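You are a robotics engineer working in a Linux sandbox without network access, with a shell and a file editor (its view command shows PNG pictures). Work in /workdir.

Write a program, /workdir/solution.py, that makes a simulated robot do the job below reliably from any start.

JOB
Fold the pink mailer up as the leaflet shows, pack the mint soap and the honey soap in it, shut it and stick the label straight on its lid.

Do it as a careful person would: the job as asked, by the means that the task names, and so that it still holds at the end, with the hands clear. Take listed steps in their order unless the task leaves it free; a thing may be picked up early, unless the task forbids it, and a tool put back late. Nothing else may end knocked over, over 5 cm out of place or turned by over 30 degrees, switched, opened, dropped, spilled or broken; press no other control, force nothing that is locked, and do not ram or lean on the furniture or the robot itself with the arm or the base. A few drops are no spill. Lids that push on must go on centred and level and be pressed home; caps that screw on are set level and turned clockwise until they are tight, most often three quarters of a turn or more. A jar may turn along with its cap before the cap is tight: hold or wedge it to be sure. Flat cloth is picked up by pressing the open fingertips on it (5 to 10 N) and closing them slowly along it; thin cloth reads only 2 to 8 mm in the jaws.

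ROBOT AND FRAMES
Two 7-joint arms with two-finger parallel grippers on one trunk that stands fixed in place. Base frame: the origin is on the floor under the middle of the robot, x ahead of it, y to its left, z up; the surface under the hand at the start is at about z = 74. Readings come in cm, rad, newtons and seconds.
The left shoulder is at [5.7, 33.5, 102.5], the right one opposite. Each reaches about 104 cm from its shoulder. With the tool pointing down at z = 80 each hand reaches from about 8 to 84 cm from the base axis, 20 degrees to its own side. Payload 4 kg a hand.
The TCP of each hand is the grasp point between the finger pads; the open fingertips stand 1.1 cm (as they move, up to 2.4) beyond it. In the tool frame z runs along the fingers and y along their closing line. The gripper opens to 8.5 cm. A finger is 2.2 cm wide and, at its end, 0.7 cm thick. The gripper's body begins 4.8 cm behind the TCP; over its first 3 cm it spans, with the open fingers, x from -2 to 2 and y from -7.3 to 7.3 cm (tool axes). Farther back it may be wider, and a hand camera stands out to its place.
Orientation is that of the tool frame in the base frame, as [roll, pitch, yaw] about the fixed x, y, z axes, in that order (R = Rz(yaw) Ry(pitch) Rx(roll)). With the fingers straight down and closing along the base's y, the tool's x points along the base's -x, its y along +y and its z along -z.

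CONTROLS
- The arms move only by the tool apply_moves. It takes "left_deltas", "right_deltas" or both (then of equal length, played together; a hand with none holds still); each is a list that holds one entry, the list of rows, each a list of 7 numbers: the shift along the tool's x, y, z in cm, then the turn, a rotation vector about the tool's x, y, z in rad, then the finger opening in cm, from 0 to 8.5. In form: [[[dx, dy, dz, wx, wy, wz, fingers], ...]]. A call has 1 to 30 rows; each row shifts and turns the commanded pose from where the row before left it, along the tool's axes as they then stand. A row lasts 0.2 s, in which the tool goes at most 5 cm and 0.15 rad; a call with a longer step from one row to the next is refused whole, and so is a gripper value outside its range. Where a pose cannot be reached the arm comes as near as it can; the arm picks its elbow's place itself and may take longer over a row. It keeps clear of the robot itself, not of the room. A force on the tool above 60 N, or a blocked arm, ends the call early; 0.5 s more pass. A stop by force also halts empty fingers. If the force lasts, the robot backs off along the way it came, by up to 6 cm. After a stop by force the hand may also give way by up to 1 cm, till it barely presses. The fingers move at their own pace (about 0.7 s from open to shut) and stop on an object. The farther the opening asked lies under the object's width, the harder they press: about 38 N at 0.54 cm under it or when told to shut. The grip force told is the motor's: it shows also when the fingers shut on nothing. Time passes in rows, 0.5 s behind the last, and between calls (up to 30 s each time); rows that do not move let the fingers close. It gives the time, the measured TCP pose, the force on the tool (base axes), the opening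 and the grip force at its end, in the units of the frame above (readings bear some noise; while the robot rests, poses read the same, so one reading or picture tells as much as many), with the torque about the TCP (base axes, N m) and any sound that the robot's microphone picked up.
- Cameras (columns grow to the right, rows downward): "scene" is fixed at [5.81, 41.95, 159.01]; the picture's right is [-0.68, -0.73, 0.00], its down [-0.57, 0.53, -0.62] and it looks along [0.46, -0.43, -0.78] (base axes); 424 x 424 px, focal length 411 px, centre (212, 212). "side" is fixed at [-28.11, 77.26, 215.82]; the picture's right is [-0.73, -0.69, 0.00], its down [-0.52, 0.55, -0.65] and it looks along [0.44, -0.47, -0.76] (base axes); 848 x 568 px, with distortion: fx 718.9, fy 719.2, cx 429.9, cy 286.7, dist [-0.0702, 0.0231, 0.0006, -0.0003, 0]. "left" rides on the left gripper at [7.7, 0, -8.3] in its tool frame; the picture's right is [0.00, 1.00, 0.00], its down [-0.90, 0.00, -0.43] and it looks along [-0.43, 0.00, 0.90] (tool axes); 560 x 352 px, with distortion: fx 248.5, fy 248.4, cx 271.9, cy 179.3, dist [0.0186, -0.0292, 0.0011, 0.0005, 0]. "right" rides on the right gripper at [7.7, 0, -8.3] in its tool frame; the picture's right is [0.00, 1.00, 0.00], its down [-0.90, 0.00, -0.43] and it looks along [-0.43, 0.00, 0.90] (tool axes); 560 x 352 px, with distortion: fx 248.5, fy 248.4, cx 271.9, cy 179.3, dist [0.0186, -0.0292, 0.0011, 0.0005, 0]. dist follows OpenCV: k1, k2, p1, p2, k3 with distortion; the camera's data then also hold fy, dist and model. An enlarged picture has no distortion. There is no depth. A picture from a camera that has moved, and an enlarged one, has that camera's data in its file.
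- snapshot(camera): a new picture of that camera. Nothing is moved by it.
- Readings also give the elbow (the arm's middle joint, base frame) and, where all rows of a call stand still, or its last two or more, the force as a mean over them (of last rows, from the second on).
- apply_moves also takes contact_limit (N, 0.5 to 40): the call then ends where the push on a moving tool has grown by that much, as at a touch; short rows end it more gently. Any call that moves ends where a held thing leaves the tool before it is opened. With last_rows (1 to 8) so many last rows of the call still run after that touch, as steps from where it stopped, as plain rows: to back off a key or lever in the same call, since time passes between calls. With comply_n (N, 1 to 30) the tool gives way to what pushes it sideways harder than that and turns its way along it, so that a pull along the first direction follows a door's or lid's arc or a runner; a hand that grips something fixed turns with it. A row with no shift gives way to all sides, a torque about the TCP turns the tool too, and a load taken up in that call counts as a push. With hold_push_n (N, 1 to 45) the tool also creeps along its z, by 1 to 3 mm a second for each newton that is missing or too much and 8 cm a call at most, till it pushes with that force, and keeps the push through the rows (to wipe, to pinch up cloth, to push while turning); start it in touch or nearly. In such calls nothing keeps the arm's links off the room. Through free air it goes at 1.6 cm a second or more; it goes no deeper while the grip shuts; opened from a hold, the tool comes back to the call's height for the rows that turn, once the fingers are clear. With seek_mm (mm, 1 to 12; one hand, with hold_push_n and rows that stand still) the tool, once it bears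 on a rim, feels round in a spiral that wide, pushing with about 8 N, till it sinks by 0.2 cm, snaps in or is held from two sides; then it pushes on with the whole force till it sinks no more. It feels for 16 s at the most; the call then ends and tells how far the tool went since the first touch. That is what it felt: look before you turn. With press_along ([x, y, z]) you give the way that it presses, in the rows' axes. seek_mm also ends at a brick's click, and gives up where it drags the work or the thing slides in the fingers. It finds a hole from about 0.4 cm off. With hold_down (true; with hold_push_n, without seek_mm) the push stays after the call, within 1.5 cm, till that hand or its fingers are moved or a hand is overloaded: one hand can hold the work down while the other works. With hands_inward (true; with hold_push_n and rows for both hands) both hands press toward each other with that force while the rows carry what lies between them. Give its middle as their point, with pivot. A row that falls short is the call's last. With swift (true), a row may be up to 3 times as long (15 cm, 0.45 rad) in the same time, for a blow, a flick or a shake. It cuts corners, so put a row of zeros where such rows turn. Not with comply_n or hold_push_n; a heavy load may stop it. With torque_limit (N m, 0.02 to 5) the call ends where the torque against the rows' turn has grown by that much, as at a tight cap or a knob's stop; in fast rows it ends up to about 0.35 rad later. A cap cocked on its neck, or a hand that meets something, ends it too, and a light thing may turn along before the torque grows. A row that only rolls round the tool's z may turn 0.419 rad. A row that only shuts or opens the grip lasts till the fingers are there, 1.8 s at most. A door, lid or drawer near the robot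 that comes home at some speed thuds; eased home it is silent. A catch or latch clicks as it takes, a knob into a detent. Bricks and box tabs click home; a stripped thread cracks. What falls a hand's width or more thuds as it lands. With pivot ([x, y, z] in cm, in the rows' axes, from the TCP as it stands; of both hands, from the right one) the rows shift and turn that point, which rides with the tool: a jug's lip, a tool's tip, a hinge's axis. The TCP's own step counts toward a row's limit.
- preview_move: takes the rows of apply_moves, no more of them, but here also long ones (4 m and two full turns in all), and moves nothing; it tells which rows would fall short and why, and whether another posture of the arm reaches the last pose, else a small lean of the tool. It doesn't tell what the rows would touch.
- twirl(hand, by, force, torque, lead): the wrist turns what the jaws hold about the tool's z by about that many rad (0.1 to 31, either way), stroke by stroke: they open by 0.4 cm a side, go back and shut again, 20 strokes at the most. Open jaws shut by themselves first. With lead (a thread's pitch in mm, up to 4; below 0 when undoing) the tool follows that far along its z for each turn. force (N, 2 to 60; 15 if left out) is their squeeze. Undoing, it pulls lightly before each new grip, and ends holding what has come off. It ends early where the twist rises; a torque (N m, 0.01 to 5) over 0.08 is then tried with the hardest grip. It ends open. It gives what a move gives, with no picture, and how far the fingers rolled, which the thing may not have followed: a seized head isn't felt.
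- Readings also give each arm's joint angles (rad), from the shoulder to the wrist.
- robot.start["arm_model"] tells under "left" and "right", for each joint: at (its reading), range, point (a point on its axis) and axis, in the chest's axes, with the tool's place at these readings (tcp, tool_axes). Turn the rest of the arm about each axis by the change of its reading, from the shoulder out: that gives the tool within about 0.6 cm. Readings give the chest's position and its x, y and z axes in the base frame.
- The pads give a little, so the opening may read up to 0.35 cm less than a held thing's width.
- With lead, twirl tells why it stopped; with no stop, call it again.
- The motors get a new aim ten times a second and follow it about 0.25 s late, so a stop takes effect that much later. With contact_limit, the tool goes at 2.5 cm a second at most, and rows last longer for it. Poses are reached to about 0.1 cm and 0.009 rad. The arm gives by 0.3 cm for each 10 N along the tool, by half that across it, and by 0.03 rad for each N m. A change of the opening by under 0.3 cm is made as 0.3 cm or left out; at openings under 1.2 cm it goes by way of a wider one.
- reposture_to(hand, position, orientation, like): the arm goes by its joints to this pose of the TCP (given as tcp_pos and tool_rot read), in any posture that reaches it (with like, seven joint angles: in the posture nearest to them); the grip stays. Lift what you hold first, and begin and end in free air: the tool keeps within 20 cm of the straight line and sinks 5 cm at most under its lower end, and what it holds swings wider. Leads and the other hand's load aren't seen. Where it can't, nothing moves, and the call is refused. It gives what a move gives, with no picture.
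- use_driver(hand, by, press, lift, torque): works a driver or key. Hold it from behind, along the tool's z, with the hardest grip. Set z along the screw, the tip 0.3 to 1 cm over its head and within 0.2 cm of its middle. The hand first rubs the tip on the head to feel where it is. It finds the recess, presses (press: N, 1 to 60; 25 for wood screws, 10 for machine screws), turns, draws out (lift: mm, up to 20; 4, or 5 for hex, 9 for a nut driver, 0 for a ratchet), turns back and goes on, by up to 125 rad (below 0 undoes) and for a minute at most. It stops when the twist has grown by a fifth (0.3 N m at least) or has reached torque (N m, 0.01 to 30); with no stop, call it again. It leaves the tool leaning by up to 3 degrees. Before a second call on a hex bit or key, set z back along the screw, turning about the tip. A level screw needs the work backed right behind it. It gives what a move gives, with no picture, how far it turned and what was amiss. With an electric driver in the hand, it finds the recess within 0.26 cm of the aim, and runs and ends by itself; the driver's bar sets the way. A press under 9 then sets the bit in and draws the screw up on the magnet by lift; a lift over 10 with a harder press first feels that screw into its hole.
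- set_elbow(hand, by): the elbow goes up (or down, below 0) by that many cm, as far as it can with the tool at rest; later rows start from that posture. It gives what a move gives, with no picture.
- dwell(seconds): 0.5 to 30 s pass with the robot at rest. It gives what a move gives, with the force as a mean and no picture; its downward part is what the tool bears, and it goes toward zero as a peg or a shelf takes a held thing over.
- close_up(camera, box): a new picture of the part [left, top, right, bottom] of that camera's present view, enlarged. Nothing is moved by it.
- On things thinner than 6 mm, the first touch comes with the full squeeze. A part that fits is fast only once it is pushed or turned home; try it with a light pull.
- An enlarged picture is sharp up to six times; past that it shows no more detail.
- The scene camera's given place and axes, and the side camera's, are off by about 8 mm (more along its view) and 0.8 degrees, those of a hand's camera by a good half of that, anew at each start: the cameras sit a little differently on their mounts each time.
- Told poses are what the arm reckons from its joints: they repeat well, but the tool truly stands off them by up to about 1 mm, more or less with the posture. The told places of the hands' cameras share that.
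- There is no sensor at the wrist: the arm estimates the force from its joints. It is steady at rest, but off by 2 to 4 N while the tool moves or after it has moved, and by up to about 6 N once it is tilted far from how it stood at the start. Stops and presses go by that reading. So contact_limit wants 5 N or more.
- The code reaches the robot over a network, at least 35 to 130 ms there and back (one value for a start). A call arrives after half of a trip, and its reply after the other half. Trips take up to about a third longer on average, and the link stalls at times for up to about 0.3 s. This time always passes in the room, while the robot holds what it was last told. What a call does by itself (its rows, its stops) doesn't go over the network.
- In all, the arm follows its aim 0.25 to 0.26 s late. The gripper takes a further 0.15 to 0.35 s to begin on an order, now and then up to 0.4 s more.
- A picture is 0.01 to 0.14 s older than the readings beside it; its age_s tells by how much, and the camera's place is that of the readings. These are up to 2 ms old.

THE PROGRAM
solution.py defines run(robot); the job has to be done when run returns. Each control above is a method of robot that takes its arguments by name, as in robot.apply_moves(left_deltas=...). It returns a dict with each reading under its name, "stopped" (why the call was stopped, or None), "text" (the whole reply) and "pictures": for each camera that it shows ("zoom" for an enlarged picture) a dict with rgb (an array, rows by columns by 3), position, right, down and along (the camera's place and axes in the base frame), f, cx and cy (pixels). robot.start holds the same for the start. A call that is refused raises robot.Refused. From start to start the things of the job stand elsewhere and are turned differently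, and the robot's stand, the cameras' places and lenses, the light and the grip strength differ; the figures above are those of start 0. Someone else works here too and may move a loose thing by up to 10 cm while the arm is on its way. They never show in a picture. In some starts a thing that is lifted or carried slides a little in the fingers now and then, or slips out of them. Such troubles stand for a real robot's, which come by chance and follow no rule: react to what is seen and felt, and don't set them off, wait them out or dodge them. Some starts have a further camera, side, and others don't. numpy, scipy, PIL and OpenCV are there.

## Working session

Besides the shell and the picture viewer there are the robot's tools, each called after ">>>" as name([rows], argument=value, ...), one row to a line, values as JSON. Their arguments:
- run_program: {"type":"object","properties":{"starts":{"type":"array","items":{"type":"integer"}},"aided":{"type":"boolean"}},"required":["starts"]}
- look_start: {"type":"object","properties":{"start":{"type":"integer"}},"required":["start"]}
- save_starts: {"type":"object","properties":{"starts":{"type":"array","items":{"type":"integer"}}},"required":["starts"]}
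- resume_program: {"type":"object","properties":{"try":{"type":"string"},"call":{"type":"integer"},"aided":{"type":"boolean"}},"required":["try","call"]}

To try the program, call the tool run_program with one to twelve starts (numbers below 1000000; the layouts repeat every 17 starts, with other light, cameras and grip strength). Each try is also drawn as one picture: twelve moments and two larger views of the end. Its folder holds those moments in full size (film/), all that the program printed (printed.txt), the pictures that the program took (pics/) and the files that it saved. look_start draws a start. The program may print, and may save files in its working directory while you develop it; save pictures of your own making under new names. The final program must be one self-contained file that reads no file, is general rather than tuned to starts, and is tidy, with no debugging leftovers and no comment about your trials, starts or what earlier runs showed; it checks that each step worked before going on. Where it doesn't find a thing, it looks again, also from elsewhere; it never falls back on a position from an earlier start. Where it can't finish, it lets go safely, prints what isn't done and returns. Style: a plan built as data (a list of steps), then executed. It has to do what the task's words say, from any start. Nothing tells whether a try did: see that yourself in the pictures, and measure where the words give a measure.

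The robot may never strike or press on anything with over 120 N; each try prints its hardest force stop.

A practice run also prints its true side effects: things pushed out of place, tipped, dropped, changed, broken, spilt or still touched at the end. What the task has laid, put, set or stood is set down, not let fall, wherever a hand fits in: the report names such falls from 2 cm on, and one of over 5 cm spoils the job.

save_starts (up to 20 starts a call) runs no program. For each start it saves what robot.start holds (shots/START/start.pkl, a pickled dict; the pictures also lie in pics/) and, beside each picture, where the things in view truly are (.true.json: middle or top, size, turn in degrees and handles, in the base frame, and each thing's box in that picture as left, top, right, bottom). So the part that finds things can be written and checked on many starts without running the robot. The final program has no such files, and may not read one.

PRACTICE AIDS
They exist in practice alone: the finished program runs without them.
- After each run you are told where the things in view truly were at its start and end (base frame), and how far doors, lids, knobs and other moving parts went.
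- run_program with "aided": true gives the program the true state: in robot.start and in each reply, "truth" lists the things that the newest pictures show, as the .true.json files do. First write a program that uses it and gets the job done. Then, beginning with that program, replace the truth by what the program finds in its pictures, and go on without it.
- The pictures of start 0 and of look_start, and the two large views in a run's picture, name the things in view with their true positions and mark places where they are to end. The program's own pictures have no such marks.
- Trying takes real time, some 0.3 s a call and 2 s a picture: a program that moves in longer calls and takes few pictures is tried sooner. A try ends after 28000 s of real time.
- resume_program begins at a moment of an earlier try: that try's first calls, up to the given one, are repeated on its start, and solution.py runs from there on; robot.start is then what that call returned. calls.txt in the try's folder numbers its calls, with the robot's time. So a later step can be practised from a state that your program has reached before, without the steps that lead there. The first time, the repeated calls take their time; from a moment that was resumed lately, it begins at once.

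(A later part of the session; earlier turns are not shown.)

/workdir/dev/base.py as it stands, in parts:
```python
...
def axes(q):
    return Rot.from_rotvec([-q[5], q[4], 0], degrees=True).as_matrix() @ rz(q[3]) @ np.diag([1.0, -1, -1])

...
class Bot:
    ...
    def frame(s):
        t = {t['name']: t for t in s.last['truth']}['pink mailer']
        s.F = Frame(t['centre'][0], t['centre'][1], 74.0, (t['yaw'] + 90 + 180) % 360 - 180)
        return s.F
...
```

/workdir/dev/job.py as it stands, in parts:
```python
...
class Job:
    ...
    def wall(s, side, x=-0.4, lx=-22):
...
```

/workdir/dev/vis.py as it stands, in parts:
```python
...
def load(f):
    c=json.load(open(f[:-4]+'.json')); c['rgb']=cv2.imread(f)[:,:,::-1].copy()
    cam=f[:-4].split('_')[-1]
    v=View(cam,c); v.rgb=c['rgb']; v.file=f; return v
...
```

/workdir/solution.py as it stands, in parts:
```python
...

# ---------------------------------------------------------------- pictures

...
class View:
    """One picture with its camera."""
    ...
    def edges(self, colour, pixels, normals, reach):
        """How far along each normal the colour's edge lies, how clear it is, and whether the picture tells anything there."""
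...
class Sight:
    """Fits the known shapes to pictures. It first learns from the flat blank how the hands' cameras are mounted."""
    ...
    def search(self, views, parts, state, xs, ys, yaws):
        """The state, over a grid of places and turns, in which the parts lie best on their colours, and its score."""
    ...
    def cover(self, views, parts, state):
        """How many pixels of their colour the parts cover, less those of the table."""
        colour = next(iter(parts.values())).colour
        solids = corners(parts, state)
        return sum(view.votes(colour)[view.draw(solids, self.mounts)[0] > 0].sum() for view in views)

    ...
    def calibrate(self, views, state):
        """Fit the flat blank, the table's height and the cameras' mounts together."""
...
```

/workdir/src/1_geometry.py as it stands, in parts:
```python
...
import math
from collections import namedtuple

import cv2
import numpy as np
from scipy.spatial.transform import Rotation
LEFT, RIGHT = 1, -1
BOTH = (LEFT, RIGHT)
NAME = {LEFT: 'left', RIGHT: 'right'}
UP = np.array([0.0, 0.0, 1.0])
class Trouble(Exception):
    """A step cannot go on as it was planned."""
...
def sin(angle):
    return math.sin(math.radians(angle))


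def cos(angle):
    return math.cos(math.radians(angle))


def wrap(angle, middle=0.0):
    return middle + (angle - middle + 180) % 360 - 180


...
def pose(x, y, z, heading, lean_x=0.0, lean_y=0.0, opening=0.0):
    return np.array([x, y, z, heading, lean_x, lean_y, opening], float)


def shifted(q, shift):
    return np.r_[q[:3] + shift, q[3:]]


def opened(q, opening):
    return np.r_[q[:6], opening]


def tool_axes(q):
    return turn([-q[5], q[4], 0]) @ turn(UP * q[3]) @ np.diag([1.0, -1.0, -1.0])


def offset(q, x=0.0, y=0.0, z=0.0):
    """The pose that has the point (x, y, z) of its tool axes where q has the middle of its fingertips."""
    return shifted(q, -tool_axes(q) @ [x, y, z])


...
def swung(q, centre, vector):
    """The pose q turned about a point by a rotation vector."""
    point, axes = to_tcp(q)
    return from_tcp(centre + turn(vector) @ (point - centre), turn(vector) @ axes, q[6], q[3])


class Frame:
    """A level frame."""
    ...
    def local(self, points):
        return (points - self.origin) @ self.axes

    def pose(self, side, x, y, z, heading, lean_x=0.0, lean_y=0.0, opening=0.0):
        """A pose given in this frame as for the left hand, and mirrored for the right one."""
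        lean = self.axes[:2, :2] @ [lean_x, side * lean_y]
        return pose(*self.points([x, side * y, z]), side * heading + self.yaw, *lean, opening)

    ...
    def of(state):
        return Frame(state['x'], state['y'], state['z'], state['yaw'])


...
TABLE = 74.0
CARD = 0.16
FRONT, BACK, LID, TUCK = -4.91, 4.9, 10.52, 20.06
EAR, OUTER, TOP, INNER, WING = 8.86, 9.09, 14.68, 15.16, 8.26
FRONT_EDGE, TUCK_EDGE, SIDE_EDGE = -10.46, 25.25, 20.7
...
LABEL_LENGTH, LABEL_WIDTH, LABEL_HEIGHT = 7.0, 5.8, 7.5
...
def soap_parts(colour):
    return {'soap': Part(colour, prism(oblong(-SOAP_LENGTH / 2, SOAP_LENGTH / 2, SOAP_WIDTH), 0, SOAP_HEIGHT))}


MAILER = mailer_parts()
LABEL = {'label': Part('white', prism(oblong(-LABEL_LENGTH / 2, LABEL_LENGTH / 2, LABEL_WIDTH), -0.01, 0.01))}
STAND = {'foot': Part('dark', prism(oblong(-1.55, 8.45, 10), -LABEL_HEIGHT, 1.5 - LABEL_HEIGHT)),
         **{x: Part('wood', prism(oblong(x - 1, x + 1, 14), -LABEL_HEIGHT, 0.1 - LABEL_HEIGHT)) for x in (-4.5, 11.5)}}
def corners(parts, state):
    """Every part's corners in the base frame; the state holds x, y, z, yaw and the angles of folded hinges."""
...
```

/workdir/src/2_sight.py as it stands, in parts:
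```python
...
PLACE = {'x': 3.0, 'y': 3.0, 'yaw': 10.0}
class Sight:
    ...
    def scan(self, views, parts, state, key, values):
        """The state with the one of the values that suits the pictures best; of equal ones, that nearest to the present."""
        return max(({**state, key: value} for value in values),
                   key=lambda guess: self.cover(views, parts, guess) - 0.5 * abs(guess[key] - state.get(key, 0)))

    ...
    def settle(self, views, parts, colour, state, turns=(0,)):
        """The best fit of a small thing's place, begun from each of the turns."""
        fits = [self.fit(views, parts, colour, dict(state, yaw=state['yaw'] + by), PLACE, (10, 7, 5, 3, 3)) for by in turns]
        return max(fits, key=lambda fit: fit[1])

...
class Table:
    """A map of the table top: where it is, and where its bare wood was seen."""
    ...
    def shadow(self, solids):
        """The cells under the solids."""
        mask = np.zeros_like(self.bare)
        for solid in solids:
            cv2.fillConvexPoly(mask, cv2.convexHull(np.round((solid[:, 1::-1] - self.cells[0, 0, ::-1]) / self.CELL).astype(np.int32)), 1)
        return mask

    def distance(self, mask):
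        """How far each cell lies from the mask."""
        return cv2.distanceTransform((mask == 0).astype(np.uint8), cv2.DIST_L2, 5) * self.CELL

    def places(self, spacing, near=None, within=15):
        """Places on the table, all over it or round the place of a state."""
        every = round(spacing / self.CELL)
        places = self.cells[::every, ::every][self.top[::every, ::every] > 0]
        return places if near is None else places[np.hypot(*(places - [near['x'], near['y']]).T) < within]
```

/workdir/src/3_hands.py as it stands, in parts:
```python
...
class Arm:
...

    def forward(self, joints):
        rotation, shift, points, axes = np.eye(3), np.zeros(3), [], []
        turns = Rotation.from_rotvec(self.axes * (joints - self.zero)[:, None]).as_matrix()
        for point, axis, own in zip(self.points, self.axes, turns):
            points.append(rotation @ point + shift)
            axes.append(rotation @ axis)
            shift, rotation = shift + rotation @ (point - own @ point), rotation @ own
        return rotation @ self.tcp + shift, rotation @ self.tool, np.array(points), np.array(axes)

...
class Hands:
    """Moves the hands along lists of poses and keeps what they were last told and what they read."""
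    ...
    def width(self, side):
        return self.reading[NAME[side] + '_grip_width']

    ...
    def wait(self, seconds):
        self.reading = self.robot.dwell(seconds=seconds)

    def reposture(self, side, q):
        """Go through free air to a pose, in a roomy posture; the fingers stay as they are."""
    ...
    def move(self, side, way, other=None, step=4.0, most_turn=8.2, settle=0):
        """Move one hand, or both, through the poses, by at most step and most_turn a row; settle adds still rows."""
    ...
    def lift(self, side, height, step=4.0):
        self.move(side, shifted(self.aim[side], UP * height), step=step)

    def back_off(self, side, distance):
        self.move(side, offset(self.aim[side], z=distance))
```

```bash
cd /workdir && cat > src/4_job.py <<'E'


# ---------------------------------------------------------------- what all steps share

SOAPS = ('mint', 'honey')
SURVEYS = (((42, 24, 32, -180, 8, 15), (46, 22, 30, -90, 0, 38), (48, 22, 32, 0, -25, 12)),
           ((50, 42, 32, -180, 15, 8), (55, 18, 32, -180, -15, 10), (45, 40, 32, -45, -10, 10)))
LOOSE_HINGES = ('front', 'back', 'lid', 'tuck', 'left wing', 'right wing')


def apart(a, b):
    return math.hypot(a['x'] - b['x'], a['y'] - b['y'])


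def raised(q, height):
    return shifted(q, UP * max(TABLE + height - q[2], 0))


class Job:
    """What is known of the scene, and the looks and moves that the steps are made of."""

    def __init__(self, robot):
        self.robot = robot
        self.hands = Hands(robot)
        self.sight = Sight()
        self.table = self.box = self.label = self.label_hand = None
        self.soaps = {}

    def at(self, side, *values):
        return Frame.of(self.box).pose(side, *values)

    def along(self, x, y, z):
        return Frame.of(self.box).axes @ [x, y, z]

    def views(self, sides=BOTH):
        return [View(NAME[side], self.robot.snapshot(camera=NAME[side])['pictures'][NAME[side]]) for side in sides]

    # looking

    def lookout(self, side, thing=None, aside=24):
        """A pose well above the work, on the hand's own side, from which its camera sees a thing."""
        thing = thing or self.box
        x = np.clip(thing['x'] + 3, 45, 55)
        return pose(x, thing['y'] + side * aside, TABLE + 27, -180 * side, 10 + 1.5 * (x - thing['x'] - 3), 1.1 * side * aside, 8.5)

    def rise_to(self, side, q):
        """Go up and over to a high pose, and take a fresh posture there."""
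        now = self.hands.aim[side]
        if np.abs(now - q)[:6].max() > 3 or now[6] != q[6]:
            over = np.r_[q[:3], now[3:6], q[6]] if now[2] < TABLE + 22 else opened(now, q[6])
            if np.abs(over - now).max() > 0.1:
                self.hands.move(side, [raised(now, 23), over])
            self.hands.reposture(side, q)

    def measure(self, views, hinges=()):
        """Find the mailer near where it was, with the named hinges folded to any angle."""
        def refit(state):
            for hinge in hinges:
                state = self.sight.scan(views, MAILER, state, hinge, range(0, 121, 10))
            loose = {hinge: 6.0 for hinge in (*LOOSE_HINGES, *hinges) if hinge in state and len(views) > 1}
            return self.sight.fit(views, MAILER, 'pink', state, {**PLACE, **loose})

        state, agreement = refit(self.box)
        for within, turns in ((15, range(-40, 41, 10)), (60, range(0, 360, 10))):
            if agreement < 0.7:
                guess = self.sight.search(views, MAILER, self.box, self.table.places(1.5, self.box, within), self.box['yaw'] + np.array(turns))
                state, agreement = max(refit(guess), (state, agreement), key=lambda fit: fit[1])
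        if agreement < 0.45:
            raise Trouble('the mailer is not to be seen')
        self.box = dict(state, yaw=wrap(state['yaw']))

    def look(self, *hinges):
        for side in BOTH:
            self.rise_to(side, self.lookout(side))
        self.measure(self.views(), hinges)

    def glance(self):
        """Make sure, just before a hand touches it, that the mailer still lies where it was seen."""
        state, agreement = self.sight.fit(self.views(), MAILER, 'pink', self.box, PLACE)
        if agreement < 0.4 or apart(state, self.box) > 0.6 or abs(state['yaw'] - self.box['yaw']) > 2.5:
            raise Trouble('the mailer has moved')

    def find_soap(self, views, soap, near=None, floor=TABLE):
        parts = soap_parts(soap)
        guess = self.sight.search(views, parts, {'z': floor}, self.table.places(1.0 if near else 1.5, near), range(0, 180, 45))
        state, agreement = self.sight.settle(views, soap_parts('pale'), 'pale', guess, range(0, 180, 30))
        return state if agreement > 0.4 and self.sight.cover(views, parts, state) > 100 else None

    def find_label(self, views, near=None):
        guess = self.sight.search(views, {**LABEL, **STAND}, {'z': TABLE + LABEL_HEIGHT}, self.table.places(1.5, near), range(0, 360, 15))
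        state, agreement = self.sight.settle(views, LABEL, 'white', guess, range(-45, 46, 15))
        return state if agreement > 0.45 else None

    # moving

    def ready(self, side, q):
        self.rise_to(side, np.r_[self.lookout(side)[:3], q[3:]])

    def approach(self, side, q, distance=8, glance=False):
        """Come to a pose from above and at last along the fingers."""
        out = offset(q, z=distance)
        self.ready(side, q)
        self.hands.move(side, [raised(out, 23), out])
        if glance:
            self.glance()
        self.hands.move(side, q, step=2.5)

    def touching(self, q, normal):
        """The pose q, moved along a normal till the fingers just touch the card whose middle runs through q."""
        normal, half = self.along(*normal), q[6] / 2 + 0.75
        finger = [(x, y, z) for x in (-1.1, 1.1) for y in (-half, half) for z in (0, -2)]
        return shifted(q, normal * (CARD / 2 - (finger @ tool_axes(q).T @ normal).min()))

    def press(self, side, q, depth):
        """Set the fingertips down at q; the arm gives, so each cm of depth presses with about 20 N."""
        self.hands.move(side, shifted(q, UP * 0.4), step=2.5)
        self.hands.move(side, shifted(q, -UP * depth), step=0.7)

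    def pinch(self, side, least, most):
        self.hands.grip(side, 1.3, settle=0)
        self.hands.grip(side, 0)
        if not least < self.hands.width(side) < most:
            raise Trouble(f'the {NAME[side]} hand missed its grip')

    def release(self, side, opening=3.0, distance=9):
        self.hands.grip(side, opening)
        self.hands.back_off(side, distance)

    def let_go(self):
        """After trouble: open what is held, except the label, and draw the hands out along the fingers."""
        for side in BOTH:
            aim = self.hands.aim[side]
            if aim[2] < TABLE + 22:
                with suppress(Trouble):
                    if side != self.label_hand and self.hands.width(side) > aim[6] + 0.1:
                        self.hands.grip(side, min(self.hands.width(side) + 1.2, 8.5))
                    self.hands.lift(side, 1.2)
                    self.hands.back_off(side, 8)


# ---------------------------------------------------------------- laying the work out

def survey(job):
    """Look the table over, from more places if something is missing, and learn how the cameras sit."""
    views = []
    for poses in SURVEYS:
        ways = {side: [Frame(0, 0, TABLE, 0).pose(side, *values, 8.5) for values in poses] for side in BOTH}
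        for side in BOTH:
            job.rise_to(side, ways[side][0])
        for left, right in zip(ways[LEFT], ways[RIGHT]):
            job.hands.move(LEFT, left, right, settle=2)
            views += job.views()
        with suppress(Trouble):
            guess = job.sight.search(views, MAILER, {'z': TABLE}, Table(views, {}).places(2.5), range(0, 360, 10))
            box, agreement = job.sight.calibrate(views, guess)
            job.box = dict(box, yaw=wrap(box['yaw'])) if agreement > 0.75 else None
            job.table = Table(views, job.sight.mounts)
            job.soaps = {soap: job.find_soap(views, soap) for soap in SOAPS}
            job.label = job.find_label(views)
            if all_found(job):
                return choose_places(job)


def all_found(job):
    return bool(job.box and job.label and job.soaps and all(job.soaps.values()))


def choose_places(job):
    """Choose where the flat blank is to lie and where the box is to stand, between table edge, leaflet and label."""
    table = job.table
    loose = corners(MAILER, job.box) + [corners(soap_parts(soap), state)[0] for soap, state in job.soaps.items()]
    table.bare |= table.top & (table.distance(table.shadow(loose)) < 2)
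    y = max(Frame.of(job.label).points([3.45, 0, 0])[1] + 36, -3)
    ahead = (table.cells[..., 0] > table.near_edge + 30) & (np.abs(table.cells[..., 1] - y) < 21)
    table.far_edge = table.cells[ahead & (table.distance(table.bare) > 1)][:, 0].min(initial=95) - 1
    job.blank_place = {'x': min(table.far_edge - 26.5, max(table.near_edge + 12.5, 42)), 'y': y, 'yaw': 0.0}
    job.box_place = {'x': max(table.near_edge + 10, 48), 'y': y, 'yaw': 0.0}


def slide_way(job):
    """The states through which the blank goes to its place: first over, then round, between the table's edges."""
    way = [job.box]
    for yaw in np.linspace(job.box['yaw'], 0, 2 + int(abs(job.box['yaw']) / 7)):
        points = np.vstack(corners(MAILER, {'x': 0, 'y': 0, 'z': 0, 'yaw': yaw}))
        low, high = points.min(0), points.max(0)
        x = max(job.blank_place['x'] + 7.4 - (low[0] + high[0]) / 2, job.table.near_edge - 2 - low[0])
        way.append(dict(job.box, x=min(x, job.table.far_edge - 1.2 - high[0]), y=job.blank_place['y'] - SIDE_EDGE - low[1], yaw=yaw))
    return way


def work_room(job):
    """How far each cell of the table lies from the ground that the mailer will sweep."""
    way = slide_way(job)
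    way += [dict(way[0], x=x, y=y) for x, y in np.linspace([way[0]['x'], way[0]['y']], [way[1]['x'], way[1]['y']], 6)]
    way += [dict(job.box, **dict(job.box_place, x=x)) for x in np.linspace(job.blank_place['x'], job.box_place['x'], 4)]
    return job.table.distance(job.table.shadow([solid for state in way for solid in corners(MAILER, state)]))


def soap_grip(job, state):
    """The handier of the two ways to take a soap by its long sides, leaning toward one of its ends."""
    grips = [pose(state['x'], state['y'], state['z'] + 0.75, heading, 16 * cos(heading), 16 * sin(heading), 7.0)
             for heading in (wrap(state['yaw'], -45), wrap(state['yaw'] + 180, -45))]
    return max(grips, key=lambda q: -abs(job.hands.arms[LEFT].stretch(q) - 40) - max(abs(q[3] + 45) - 165, 0))


def see_soap(job, soap):
    """Look for a soap where it was last seen, then from the sides."""
    for thing, aside in ((job.soaps[soap], 6), (job.box, 24), (dict(job.box, x=job.box['x'] - 15), 40)):
        job.rise_to(LEFT, job.lookout(LEFT, thing, aside))
        state = job.find_soap(job.views([LEFT]), soap)
        if state:
            job.soaps[soap] = state
            return state
    raise Trouble(f'the {soap} soap is not to be seen')


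def take_soap(job, soap):
    hands = job.hands
    state = see_soap(job, soap)
    grip = soap_grip(job, state)
    hands.reposture(LEFT, raised(offset(grip, z=8), 23))
    hands.move(LEFT, offset(grip, z=7), settle=1)
    seen, agreement = job.sight.settle(job.views([LEFT]), soap_parts('pale'), 'pale', state)
    if agreement < 0.3 or apart(seen, state) > 0.8:
        raise Trouble(f'the {soap} soap has moved')
    hands.move(LEFT, grip, step=2.5)
    hands.grip(LEFT, 5.3, settle=0)
    hands.grip(LEFT, 4.2, settle=3)
    check_hold(job, soap)


def check_hold(job, soap):
    if not 4.45 < job.hands.width(LEFT) < 5.1:
        raise Trouble(f'the {soap} soap is not in the hand')


def out_of_the_way(job, soap):
    return not (job.table.shadow(corners(soap_parts(soap), job.soaps[soap])) & (work_room(job) < 3)).any()


def park_soap(job, soap):
    if out_of_the_way(job, soap):
        return
    table, state = job.table, job.soaps[soap]
    others = table.shadow([corners(soap_parts(other), job.soaps[other])[0] for other in SOAPS if other != soap])
    x, y = np.moveaxis(table.cells, -1, 0)
    room = np.min([work_room(job) - 8, table.distance(1 - table.bare) - 6, table.distance(others) - 7.5,
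                   min(table.far_edge - 9, 62) - x, y - job.box_place['y'] - 26], 0)
    cost = np.hypot(x - state['x'], y - state['y']) + 50 * np.maximum(-room, 0) + 2 * np.maximum(44 - x, 0)
    goal = {'x': x.flat[cost.argmin()], 'y': y.flat[cost.argmin()], 'z': TABLE, 'yaw': 0.0}
    take_soap(job, soap)
    put = opened(shifted(soap_grip(job, goal), UP * 0.05), 4.2)
    job.hands.move(LEFT, [shifted(job.hands.aim[LEFT], UP * 3), shifted(put, UP * 3)], step=2.5)
    check_hold(job, soap)
    job.soaps[soap] = goal
    job.hands.move(LEFT, put, step=1)
    job.release(LEFT, 6.5, 7)
    see_soap(job, soap)


def slide_stroke(job):
    """Two fingertips press on the blank and take it along, turning it by a wrist's easy turn at most."""
    way = [Frame.of(state) for state in slide_way(job) if abs(state['yaw'] - job.box['yaw']) < 63]
    middle = Frame(0, 0, 0, job.box['yaw'] + wrap(way[-1].yaw - job.box['yaw']) / 2)
    centre, across = np.array([4.0, 0, CARD]), middle.axes[1]
    ways = {}
    for side in BOTH:
        reach = min(11.0, 11.5 / max(abs(across[0]), 0.1), 10.5 / max(abs(across[1]), 0.1))
        ways[side] = [pose(*frame.points(centre + side * reach * across), -140 * side + wrap(frame.yaw - middle.yaw)) for frame in way]
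        job.ready(side, ways[side][0])

    def both(height, index, **options):
        job.hands.move(LEFT, *(shifted(ways[side][index], UP * height) for side in BOTH), **options)

    both(12, 0, settle=1)
    job.glance()
    both(1, 0)
    both(-0.6, 0, step=0.5)
    job.hands.move(LEFT, *([shifted(q, -UP * 0.6) for q in ways[side]] for side in BOTH), step=1.5)
    job.box.update(way[-1].state())
    both(10, -1)


def in_place(job):
    return apart(job.box, job.blank_place) < 1.3 and abs(job.box['yaw']) < 3


def slide_blank(job):
    for _ in range(5):
        job.look()
        if in_place(job):
            return
        slide_stroke(job)
    job.look()


# ---------------------------------------------------------------- folding the walls

def presser(job, side, x, y, heading, lean_x, lean_y):
    """The pose in which the lower edge of the shut fingertips rests on the flat card."""
    return offset(job.at(side, x, y, CARD, heading, lean_x, lean_y), x=-1.1)


def raise_front(job):
    """Tip the blank up about the held back wall, get a finger under the front wall and press the floor down again."""
    hands = job.hands

    def lead(hinge, radius, angle, lean=0):
        return offset(job.at(RIGHT, hinge - radius * cos(angle), 2.4, radius * sin(angle), -180, -lean, 0), x=-1.1)

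    on_back, on_floor = presser(job, LEFT, 8.2, -1.5, -120, 15, 26), presser(job, LEFT, 2.5, -1, -120, 15, 26)
    start, edge = lead(-11, 0, 0), BACK - FRONT_EDGE - 0.55
    job.ready(LEFT, on_back)
    job.ready(RIGHT, start)
    hands.move(LEFT, offset(on_back, z=10), shifted(start, UP * 9), settle=1)
    job.glance()
    if job.box.get('front', 0) < 25:
        hands.move(RIGHT, shifted(start, UP * 0.5))
        job.press(LEFT, on_back, 1.7)
        hands.move(RIGHT, [shifted(start, -UP * 0.2), shifted(lead(BACK, edge, 0), -UP * 0.2)], step=0.3)
        for angles, step in (((3, 6), 0.25), ((12, 18), 0.5), ((24, 30, 36, 42), 0.7)):
            hands.move(RIGHT, [lead(BACK, edge, angle) for angle in angles], step=step)
        hands.move(RIGHT, [lead(BACK, 17.5, 40), lead(BACK, 18, 20, 15), shifted(lead(-12.5, 0, 0, 25), UP * 1.8)])
        hands.move(RIGHT, shifted(lead(-8.6, 0, 0, 25), UP * 1.7), step=1.5)
        hands.move(LEFT, [shifted(on_back, UP * 1), offset(on_back, z=7)])
    else:
        hands.move(RIGHT, [lead(FRONT, 8, 15, 25), lead(FRONT, 4.3, 20, 25)], step=2)
    job.press(LEFT, on_floor, 0.9)
    hands.move(RIGHT, [lead(FRONT, 4.3, angle, 25 if angle < 120 else 20) for angle in range(35, 141, 15)], step=1.5)
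    hands.wait(10)
    hands.move(RIGHT, [lead(FRONT, 4.3, angle, 20) for angle in (120, 100, 80, 60)] + [lead(-9, 12, 90, 20)], step=2)
    hands.move(LEFT, [shifted(on_floor, UP * 1), offset(on_floor, z=12)])
    job.box.update(front=80.0, back=job.box.get('back', 15.0))


def behind_back(job, side, angle, radius, y, lean):
    """The pose in which the shut fingers touch the outside of the back wall, or of the lid in line with it."""
    return job.touching(job.at(side, BACK + radius * cos(angle), y, radius * sin(angle), -90, 0, lean), [sin(angle), 0, -cos(angle)])


def raise_back(job):
    """Lift back wall and lid from under the tuck flap, and fold them well past upright, as they spring back."""
    hands, over = job.hands, partial(behind_back, job, RIGHT)

    def under(angle):
        x, z = BACK + 17.3 * cos(angle) + 1.4 * sin(angle), 17.3 * sin(angle) - 1.4 * cos(angle)
        return offset(job.at(RIGHT, x, 8.5, z, -90, 0, 55), z=-2.9)

    on_floor, on_side = offset(job.at(LEFT, 0.5, 1, CARD, -180, -10, 0), x=1.1), presser(job, LEFT, -1.5, 14.3, -90, 0, 42)
    entry = offset(job.at(RIGHT, 21.9, 10, 2.3, -90, 0, 55), x=1.1)
    job.ready(RIGHT, entry)
    if job.box['back'] < 40:
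        job.ready(LEFT, on_floor)
        hands.move(LEFT, [raised(on_floor, 14), raised(on_floor, 9)], [raised(entry, 18), raised(entry, 10)], settle=1)
        job.glance()
        job.press(LEFT, on_floor, 1.0)
        hands.move(RIGHT, [entry, shifted(entry, job.along(0, 3.6, 0))], step=2)
        hands.move(RIGHT, [under(angle) for angle in (20, 30, 40, 55, 70, 85)], step=2)
        hands.move(RIGHT, [under(angle) for angle in (70, 55, 43)], step=3)
        hands.move(LEFT, [shifted(on_floor, UP * 8), shifted(on_side, UP * 8)])
    else:
        job.approach(LEFT, shifted(on_side, UP * 2), glance=True)
        hands.move(RIGHT, [shifted(under(35), job.along(0, -8, 0)), under(35)])
    job.press(LEFT, on_side, 1.2)
    hands.move(RIGHT, [under(angle) for angle in (55, 70, 85, 100)] + [over(112, 16.5, 5, 45), over(125, 15, 3, 25), over(136, 13, 0, 10)], step=2)
    hands.move(RIGHT, [over(138, 4.8, 0, 10), over(156, 4.8, 0, 10)], step=1)
    hands.wait(10)
    hands.move(RIGHT, [over(angle, radius, 0, 10) for angle, radius in ((137, 4.8), (132, 12), (120, 17), (100, 19), (82, 19), (82, 23))], step=2)
    hands.move(LEFT, [shifted(on_side, UP * 1.3), offset(on_side, z=11)])
    job.box.update(back=90.0)


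def hold_front(job, side):
    """Take the front wall, upright, in one hand and draw the box to its place with it."""
    def grip(opening):
        return job.at(side, -4.95, 4, 2.7, -90, -1, 26, opening)

    job.approach(side, grip(4.0), glance=True)
    job.pinch(side, 0.1, 0.4)
    job.box['front'] = 90.0
    if apart(job.box, job.box_place) > 1.5 or abs(job.box['yaw']) > 4:
        job.box.update(job.box_place)
        job.hands.move(side, grip(0.0), step=2)
        job.rise_to(-side, job.lookout(-side))
    job.measure(job.views([-side]))


def fold_ears(job, side):
    """Sweep both ears of one side in, far past square, so that they stay across the side."""
    hands = job.hands

    def push(end, angle, radius, z, *attitude):
        q = job.at(side, end * (5.05 - radius * sin(angle)), EAR + radius * cos(angle), z, *attitude)
        return job.touching(q, [end * cos(angle), side * sin(angle), 0])

    def sweep(end, keys):
        return [push(end, *values) for a, b in zip(keys, keys[1:]) for values in np.linspace(a, b, 3)[1:]]

    back = [(-20, 4.3, 1.4, -90, 0, 50), (20, 4.1, 1.4, -90, -2, 50), (50, 3.8, 1.6, -95, -16, 47),
            (90, 3.5, 1.6, -125, -26, 32), (125, 3.5, 1.3, -165, -27, 12), (160, 3.5, 1.2, -180, -27, 8)]
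    front = [(angle, 3.4, 2.4, -180, lean, 10) for angle, lean in ((-25, -8), (10, -8), (50, -8), (90, -8), (125, -6), (160, -4))]
    hold_front(job, -side)
    job.approach(side, push(1, *back[0]))
    hands.move(side, sweep(1, back[:4]), step=1.0)
    hands.move(side, sweep(1, back[3:]), step=1.5)
    hands.wait(3)
    hands.move(side, [push(1, 130, 3.5, 1.3, -180, -27, 8), push(1, 100, 3.5, 2.0, -180, -27, 8),
                      shifted(push(1, 95, 3.5, 2.4, -180, -25, 8), job.along(-2, 0, 5))], step=2)
    hands.move(side, [shifted(push(-1, *front[0]), UP * 5), push(-1, *front[0])])
    hands.move(side, sweep(-1, front), step=1.5)
    hands.wait(3)
    hands.move(side, [push(-1, 130, *front[0][1:]), shifted(push(-1, 110, *front[0][1:]), UP * 8)], step=2)
    job.release(-side)
    job.box.update({f'{NAME[side]} front ear': 85.0, f'{NAME[side]} back ear': 85.0})


def straighten_back(job, side):
    """Nudge the back wall upright: leaning back, its ear would stand in the side wall's way."""
    def over(angle, radius=18.5):
        return behind_back(job, side, angle, radius, 3, 15)

    job.ready(side, over(62, 25))
    job.hands.move(side, [raised(over(62, 25), 25), over(62, 25)])
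    job.hands.move(side, [over(62), over(75), over(94)], step=2)
    job.hands.move(side, [over(80), over(72, 19), over(72, 24)], step=2)


def roll_wall(job, side):
    """Tip the box to get under the side's panels, raise them, roll the inner wall over the ears and latch it."""
    hands = job.hands

    def inner(y, z, lean=45, opening=0.0, lean_x=-22):
        return offset(job.at(side, -0.4, y, z, 0, lean_x, lean, opening), y=side * opening / 2)

    def arc(angle, opening):
        return inner(OUTER + 8 * cos(angle) + 0.8 * sin(angle), 8 * sin(angle) - 0.8 * cos(angle), 45, opening, -22 * (angle - 40) / 50)

    def tipped(angle):
        return swung(hold, Frame.of(job.box).points([0, -side * OUTER, 0]), job.along(side * angle, 0, 0))

    hold_front(job, -side)
    if job.box['back'] < 87.5:
        straighten_back(job, side)
    hold, entry = hands.aim[-side], inner(22.5, 8.5, lean_x=0)
    job.ready(side, entry)
    hands.move(side, [shifted(entry, UP * 8), entry], [tipped(11), tipped(22)], most_turn=4)
    hands.move(side, [inner(20, 7, lean_x=0), inner(16.8, 7, lean_x=0)], step=2)
    hands.move(side, [inner(16, 6.5, lean_x=0), arc(52, 0)], [tipped(11), hold], step=1.5, most_turn=4)
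    hands.move(side, [arc(65, 1.3), arc(78, 3), arc(90, 4.5)], step=1.5)
    hands.move(side, [inner(8.3, 9.3, 45, 6), inner(6.7, 9.0, 45, 6), inner(5.3, 7.3, 45, 6), inner(4.9, 4.6, 27, 4.9),
                      inner(6.0, 2.8, 8, 3.3), inner(7.5, 2.6, 0, 1.8)], step=1)
    job.box.update({f'{NAME[side]} {panel}': 90.0 for panel in ('outer', 'top', 'inner')})
    latch_wall(job, side)
    job.release(-side)


def latch_wall(job, side):
    """Squeeze the double wall, stroke the inner wall down into its slot and press on the top till the tab clicks."""
    hands = job.hands

    def astride(y, z, opening):
        return job.at(side, -0.4, y, z, 0, -22, 0, opening)

    top = offset(job.at(side, -1.2, 8.85, 5.8, 0, -22, 0), x=-1.1)
    hands.heard = ''
    for _ in range(3):
        hands.move(side, astride(8.85, 2.6, 1.3), settle=2)
        hands.grip(side, 0)
        hands.grip(side, 1.3)
        hands.move(side, [astride(9.7, 2.6, 1.3), astride(9.7, 1.0, 1.3)], step=0.4)
        hands.move(side, astride(8.85, 1.0, 2.5))
        hands.back_off(side, 7.2)
        for depth in (-1.2, 0.5, 1.0):
            if 'click' not in hands.heard:
                hands.move(side, shifted(top, -UP * depth), step=0.4, settle=2)
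        if 'click' in hands.heard:
            break
        hands.move(side, [shifted(top, UP * 2), opened(shifted(top, UP * 2), 3)], settle=2)
    hands.move(side, [shifted(top, UP * 2), shifted(top, job.along(-3, 0, 10))])


# ---------------------------------------------------------------- packing and shutting

def pack_soap(job, soap, y, aside=None):
    """Set a soap on the box's floor; with aside, push it there to make room for the next one."""
    hands = job.hands

    def pusher(y, lean):
        return offset(job.at(LEFT, 0.2, y, 1.0, -180, -16, -lean, 5.5), y=-2.75)

    take_soap(job, soap)
    put = job.at(LEFT, 0.2, y, CARD + 0.85, -180, -16, 0, 4.2)
    high = shifted(put, job.along(-1.2, 0, 7))
    hands.move(LEFT, [shifted(hands.aim[LEFT], UP * 3), shifted(put, job.along(-3.2, 22, 3)), shifted(high, job.along(-2, 14, 0)), high], step=3, settle=1)
    check_hold(job, soap)
    job.glance()
    hands.move(LEFT, [shifted(put, UP * 2), put], step=1.5)
    hands.grip(LEFT, 5.5)
    if aside:
        hands.move(LEFT, [pusher(y - 2.75, 8), pusher(y - 2.3, 16), pusher(aside - 2.4, 16), pusher(aside - 2.75, 16)], step=0.7)
    hands.back_off(LEFT, 9)


def soap_is_packed(job, soap, *_):
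    job.look()
    views = job.views()
    state = job.sight.search(views, soap_parts(soap), {'z': TABLE + CARD}, job.table.places(0.5, job.box, 9), [job.box['yaw']])
    x, y, _ = Frame.of(job.box).local(Frame.of(state).origin)
    return abs(x) < 2 and abs(y) < 6.5 and job.sight.cover(views, soap_parts(soap), state) > 200


def fold_wing(job, side):
    """Push a wing of the upright lid round, take it and the lid between the fingers and squeeze the crease."""
    def finger(x, y, opening=3.6):
        return job.at(side, x + 1.8, y, 9.6, -90, 0, 70, opening)

    job.approach(side, finger(7.2, 11.3), 5)
    way = [(5.7, 11.3), (4.3, 11.3), (3.2, 10.8), (2.2, 9.8), (1.8, 8.6), (1.8, 7), (1.9, 5.7), (2.92, 5.7)]
    job.hands.move(side, [finger(x, y) for x, y in way], step=1.2)
    job.hands.grip(side, 0.9, settle=0)
    job.hands.grip(side, 3.6, settle=0)
    job.hands.move(side, [finger(1.8, 5.7), finger(1.8, 8.6), finger(1.8, 15)], step=2)
    job.box[NAME[side] + ' wing'] = 86.0


def hold_lid(job):
    job.approach(LEFT, job.at(LEFT, BACK, 6.5, 11, -90, 0, 70, 4.5), 9, glance=True)
    job.pinch(LEFT, 0.1, 0.4)


def fold_right_wing(job):
    hold_lid(job)
    fold_wing(job, RIGHT)
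    job.release(LEFT, 4, 10)


def bend_tuck(job):
    def over(angle, radius=3.9):
        q = job.at(RIGHT, BACK - radius * sin(angle), 2, TUCK - BACK + radius * cos(angle), -90, 0, 20)
        return job.touching(q, [cos(angle), 0, sin(angle)])

    hold_lid(job)
    job.ready(RIGHT, over(-20))
    job.hands.move(RIGHT, [raised(over(-20), 25), over(-20), over(0)])
    job.hands.move(RIGHT, [over(angle) for angle in np.linspace(15, 114, 8)], step=1.5)
    job.hands.move(RIGHT, [over(angle) for angle in (95, 75, 55, 35)] + [over(35, 9)], step=2)
    job.release(LEFT, 4, 10)
    job.box['tuck'] = 55.0


def fold_left_wing(job):
    grip = job.at(RIGHT, -4.95, 3, 3.1, -90, -1, 10, 2.5)
    above = offset(grip, z=3.6)
    job.approach(RIGHT, shifted(above, job.along(-3.5, 0, 0)), 4, glance=True)
    job.hands.move(RIGHT, [above, grip], step=1.5)
    job.pinch(RIGHT, 0.1, 0.4)
    fold_wing(job, LEFT)
    job.hands.grip(RIGHT, 2.5)
    job.hands.move(RIGHT, [above, shifted(above, job.along(-6, 0, 0))], step=2.5)


def shut_lid(job):
    """The open fingers, astride the tuck's crease, bend the tuck past square and lead it in behind the front wall."""
    hands, depth, gap = job.hands, TUCK - LID, 3.4

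    def astride(angle, tuck=113, lean=None):
        lean = 0.38 * angle
        down = gap * cos(angle - lean) / sin(tuck) - 0.12
        x = BACK - depth * sin(angle) - down * sin(angle + tuck) + CARD / 2 * cos(angle + tuck) + gap / 2 * cos(lean)
        z = LID - BACK + depth * cos(angle) + down * cos(angle + tuck) + CARD / 2 * sin(angle + tuck) + gap / 2 * sin(lean)
        return job.at(RIGHT, x, -3, z, -90, -lean, 0, gap)

    def on_top(angle, back=1.6):
        return job.at(RIGHT, BACK - (depth - back) * sin(angle) - 3, -3, LID - BACK + (depth - back) * cos(angle) + CARD / 2, -90, 0, 0, 6)

    first = astride(0, 110)
    job.ready(RIGHT, first)
    hands.move(RIGHT, shifted(first, job.along(0.6, 0, 8)), settle=1)
    job.glance()
    hands.move(RIGHT, [shifted(first, job.along(0.6, 0, 4)), first], step=1.2)
    hands.move(RIGHT, [astride(angle) for angle in (8, 16, 24, 32, 40, 48, 54, 60, 64, 68)], step=0.8)
    hands.move(RIGHT, on_top(70, 2.5), step=0.8, settle=2)
    hands.move(RIGHT, [on_top(80, 2), on_top(88), on_top(91)], step=0.6)
    hands.move(RIGHT, shifted(on_top(90), -UP * 0.6), step=0.4)
    hands.lift(RIGHT, 8, step=2)
    job.box.update(lid=90.0, tuck=88.0)
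E
cat > src/6_plan.py <<'E'


# ---------------------------------------------------------------- the plan

Step = namedtuple('Step', 'text action check subject', defaults=((),))
TRIES = 4


def folded(**least):
    """A check that looks at the mailer and tells whether its hinges stand folded by at least these angles."""
    least = {hinge.replace('_', ' '): angle for hinge, angle in least.items()}

    def check(job, *_):
        job.look(*least)
        return all(job.box[hinge] >= angle for hinge, angle in least.items())
    return check


PLAN = [
    Step('find the mailer, the soaps and the label', survey, all_found),
    Step('move the mint soap out of the way', park_soap, out_of_the_way, ('mint',)),
    Step('move the honey soap out of the way', park_soap, out_of_the_way, ('honey',)),
    Step('lay the blank straight', slide_blank, in_place),
    Step('raise the front wall', raise_front, folded(front=65, back=-10)),
    Step('raise the back wall', raise_back, folded(back=80)),
    Step('fold the left ears in', fold_ears, folded(left_front_ear=40, left_back_ear=40), (LEFT,)),
    Step('fold the right ears in', fold_ears, folded(right_front_ear=40, right_back_ear=40), (RIGHT,)),
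    Step('roll the left wall over', roll_wall, folded(left_outer=80), (LEFT,)),
    Step('roll the right wall over', roll_wall, folded(right_outer=80), (RIGHT,)),
    Step('pack the mint soap', pack_soap, soap_is_packed, ('mint', 2.2, 4.3)),
    Step('pack the honey soap', pack_soap, soap_is_packed, ('honey', -2.0)),
    Step('fold the right wing in', fold_right_wing, folded(right_wing=70)),
    Step('bend the tuck flap', bend_tuck, folded(tuck=40)),
    Step('fold the left wing in', fold_left_wing, folded(left_wing=70)),
    Step('shut the lid', shut_lid, folded(lid=84)),
]


def carry_out(job, step):
    """Do a step and check it; do it again while the check fails."""
    for _ in range(TRIES):
        try:
            step.action(job, *step.subject)
        except Trouble as trouble:
            print(f'{step.text}: {trouble}')
            job.let_go()
        with suppress(Trouble):
            if step.check(job, *step.subject):
                return True
    return False


def run(robot):
    job = Job(robot)
    for index, step in enumerate(PLAN):
        if not carry_out(job, step):
            job.let_go()
            print('Not done: ' + '; '.join(step.text for step in PLAN[index:]))
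            return
    print('The mailer is folded, packed, shut and labelled.')
E
python3 - <<'E'
p='/workdir/src/1_geometry.py'; s=open(p).read()
s=s.replace("from collections import namedtuple\n","from collections import namedtuple\nfrom contextlib import suppress\nfrom functools import partial\n")
open(p,'w').write(s)
p='/workdir/src/3_hands.py'; s=open(p).read()
s=s.replace('''    def forward(self, joints):''','''    def stretch(self, q):
        """How far the wrist, 33 cm behind the fingertips, stands from the shoulder."""
        return np.linalg.norm(offset(q, z=33)[:3] - self.shoulder)

    def forward(self, joints):''')
open(p,'w').write(s)
E
cat > dev/hooks.py <<'E'


# ================================================================ development hooks
import pickle, json, os, time, traceback
np.set_printoptions(precision=1, suppress=True, linewidth=220)
CFG = json.load(open('/workdir/dev/cfg.json'))
TRUE_NAME = {'front wall': 'front', 'back wall': 'back', 'lid': 'lid', 'tuck flap': 'tuck'}
for _n in ('left', 'right'):
    TRUE_NAME.update({f'{_n} front ear': f'{_n} front ear', f'{_n} back ear': f'{_n} back ear', f'{_n} outer wall': f'{_n} outer',
                      f'{_n} wall top': f'{_n} top', f'{_n} inner wall': f'{_n} inner', f'{_n} lid wing': f'{_n} wing'})
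short = lambda n: ''.join(w[0] for w in n.split()) if ' ' in n else n[0].upper()


class Spy:
    def __init__(s, robot):
        s.r = robot; s.calls = 0; s.T = {}; s.Refused = robot.Refused; s.start = robot.start; s.time = 0; s.job = None; s.pic = 0; s.peak = 0

    def __getattr__(s, name):
        def call(**kw):
            s.calls += 1
            out = getattr(s.r, name)(**kw)
            s.time = out.get('time', s.time)
            if name in ('snapshot', 'close_up'): s.pic = s.calls
            for t in out.get('truth', []): s.T[t['name']] = dict(t, when=s.calls)
            if name == 'apply_moves' and s.job and s.job.box:
                F = Frame.of(s.job.box); f = [np.array(out[h + '_wrist_force']) @ F.axes for h in ('left', 'right')]
                s.peak = max(s.peak, *map(np.linalg.norm, f))
                extra = [l[:170] for l in out['text'].split('\n') if l.strip() and not l.startswith(('time', 'left_', 'right_', 'chest', 'left joints', 'right joints'))]
                where = [f'{fr.name}:{fr.lineno}' for fr in traceback.extract_stack() if fr.name not in ('call', 'move', 'run', 'carry_out', '_carry', '<module>', '_run_code', '_run_module_as_main')]
                line = f'    {s.calls} t{s.time:.0f} {where[-1] if where else ""} ' + ' '.join(h[0] + str(v.round().astype(int)) + 'g%.2f' % out[h + '_grip_width'] for h, v in zip(('left', 'right'), f)) + ' ' + s.angles(s.calls) + ' ' + ' '.join(extra)
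                print(line, file=LOG, flush=True)
                if any('heard' not in e for e in extra): print(line)
            return out
        return call

    def true_box(s, since):
        out = {TRUE_NAME[n[12:]]: t['now'] for n, t in s.T.items() if n[12:] in TRUE_NAME and t['when'] >= since and 'now' in t}
        t = s.T.get('pink mailer')
        if t and t['when'] >= since: out.update(x=t['centre'][0], y=t['centre'][1], yaw=wrap(t['yaw'] + 90), tilt=t['tilt'])
        return out

    def angles(s, since):
        T = s.true_box(since)
        out = ' '.join('%s%.0f' % (short(k), v) for k, v in sorted(T.items()) if k not in ('x', 'y', 'yaw', 'tilt') and abs(v) > 0.6)
        if 'x' in T: out += ' box%s %.0f/%s' % (Frame.of(s.job.box).local(np.array([T['x'], T['y'], 74]))[:2], wrap(T['yaw'] - s.job.box['yaw']), T['tilt'])
        return out


def say(*a):
    print(*a); print(*a, file=LOG, flush=True)


_fit, _measure, _glance, _carry = Sight.fit, Job.measure, Job.glance, carry_out
def fit(self, *a, **k):
    self.last = _fit(self, *a, **k)
    return self.last
Sight.fit = fit


def measure(job, views, hinges=()):
    spy = job.robot; before = dict(job.box)
    try: _measure(job, views, hinges)
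    finally:
        T = spy.true_box(spy.calls - len(views) + 1); B = job.box
        pickle.dump(dict(before=before, after=B, truth=T, hinges=hinges, n=len(views), mounts=job.sight.mounts), open(f'look_{spy.calls:03d}.pkl', 'wb'))
        err = '' if 'x' not in T else 'err %.2f %.2f %.1f' % (B['x'] - T['x'], B['y'] - T['y'], wrap(B['yaw'] - T['yaw']))
        say(f'  look@{spy.calls} ({B["x"]:.1f} {B["y"]:.1f} {B["yaw"]:.1f}) ag {job.sight.last[1]:.2f}', err,
            ' '.join('%s%.0f/%s' % (short(k), B.get(k, 0), '%.0f' % T[k] if k in T else '?') for k in MAILER if k in B or abs(T.get(k, 0)) > 2))
    if CFG.get('truth'): job.box.update({k: v for k, v in T.items() if k in job.box})
Job.measure = measure


def glance(job):
    try: _glance(job)
    finally:
        st, ag = job.sight.last
        print(f'  glance@{job.robot.calls} ag {ag:.2f} d {apart(st, job.box):.2f} {st["yaw"] - job.box["yaw"]:.1f}', file=LOG, flush=True)
Job.glance = glance


def run(robot):
    global LOG
    LOG = open('log.txt', 'w')
    spy, first = Spy(robot), 0
    if CFG.get('resume'):
        folder, first = CFG['resume']
        job, spy.calls = pickle.load(open(f'/workdir/runs/{folder}/step_{first}.pkl', 'rb'))
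        job = thaw(job); job.robot = job.hands.robot = spy
    else:
        job = Job(spy)
    spy.job = job
    for index, step in list(enumerate(PLAN))[first:CFG.get('last', 99) + 1]:
        pickle.dump((freeze(job), spy.calls), open(f'step_{index}.pkl', 'wb'))
        say(f'STEP {index} call {spy.calls} t{spy.time:.0f} {step.text}'); spy.peak = 0
        ok = carry_out(job, step)
        if index == 0 and ok: say('  edges', job.table.near_edge, job.table.far_edge, 'places', round(job.blank_place['x'], 1), round(job.box_place['x'], 1), round(job.box_place['y'], 1))
        print('  peak %.0f' % spy.peak, file=LOG)
        if not ok:
            say('FAILED', step.text); job.let_go(); return
    pickle.dump((freeze(job), spy.calls), open(f'step_{index + 1}.pkl', 'wb'))
    say(f'DONE call {spy.calls} t{spy.time:.0f}')


def freeze(o):
    if type(o) in (Job, Hands, Sight, Table, Arm): return ('obj', type(o).__name__, {k: freeze(v) for k, v in vars(o).items() if k not in ('robot', 'last')})
    if isinstance(o, dict): return {k: freeze(v) for k, v in o.items() if k != 'pictures'}
    return o


def thaw(o):
    if isinstance(o, tuple) and len(o) == 3 and o[0] == 'obj':
        new = object.__new__(globals()[o[1]]); vars(new).update({k: thaw(v) for k, v in o[2].items()}); return new
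    if isinstance(o, dict): return {k: thaw(v) for k, v in o.items()}
    return o
E
cat > dev/build.sh <<'E'
#!/bin/bash
# build.sh            -> final program;   build.sh '{json cfg}' -> with development hooks
cd /workdir
cat src/[1-9]*.py > solution.py
if [ -n "$1" ]; then echo "$1" > dev/cfg.json; cat dev/hooks.py >> solution.py; fi
python3 -m py_compile solution.py && wc -l solution.py
E
chmod +x dev/build.sh; dev/build.sh '{"last":3}'; cat runs/047_start2/calls.txt | head -20
```

```text
1342 solution.py
1 17.0 s reposture_to
2 20.2 s reposture_to
3 21.4 s apply_moves
4 21.4 s snapshot
5 21.4 s snapshot
6 24.8 s apply_moves
7 24.9 s snapshot
8 24.9 s snapshot
9 28.3 s apply_moves
10 28.3 s snapshot
11 28.4 s snapshot
```

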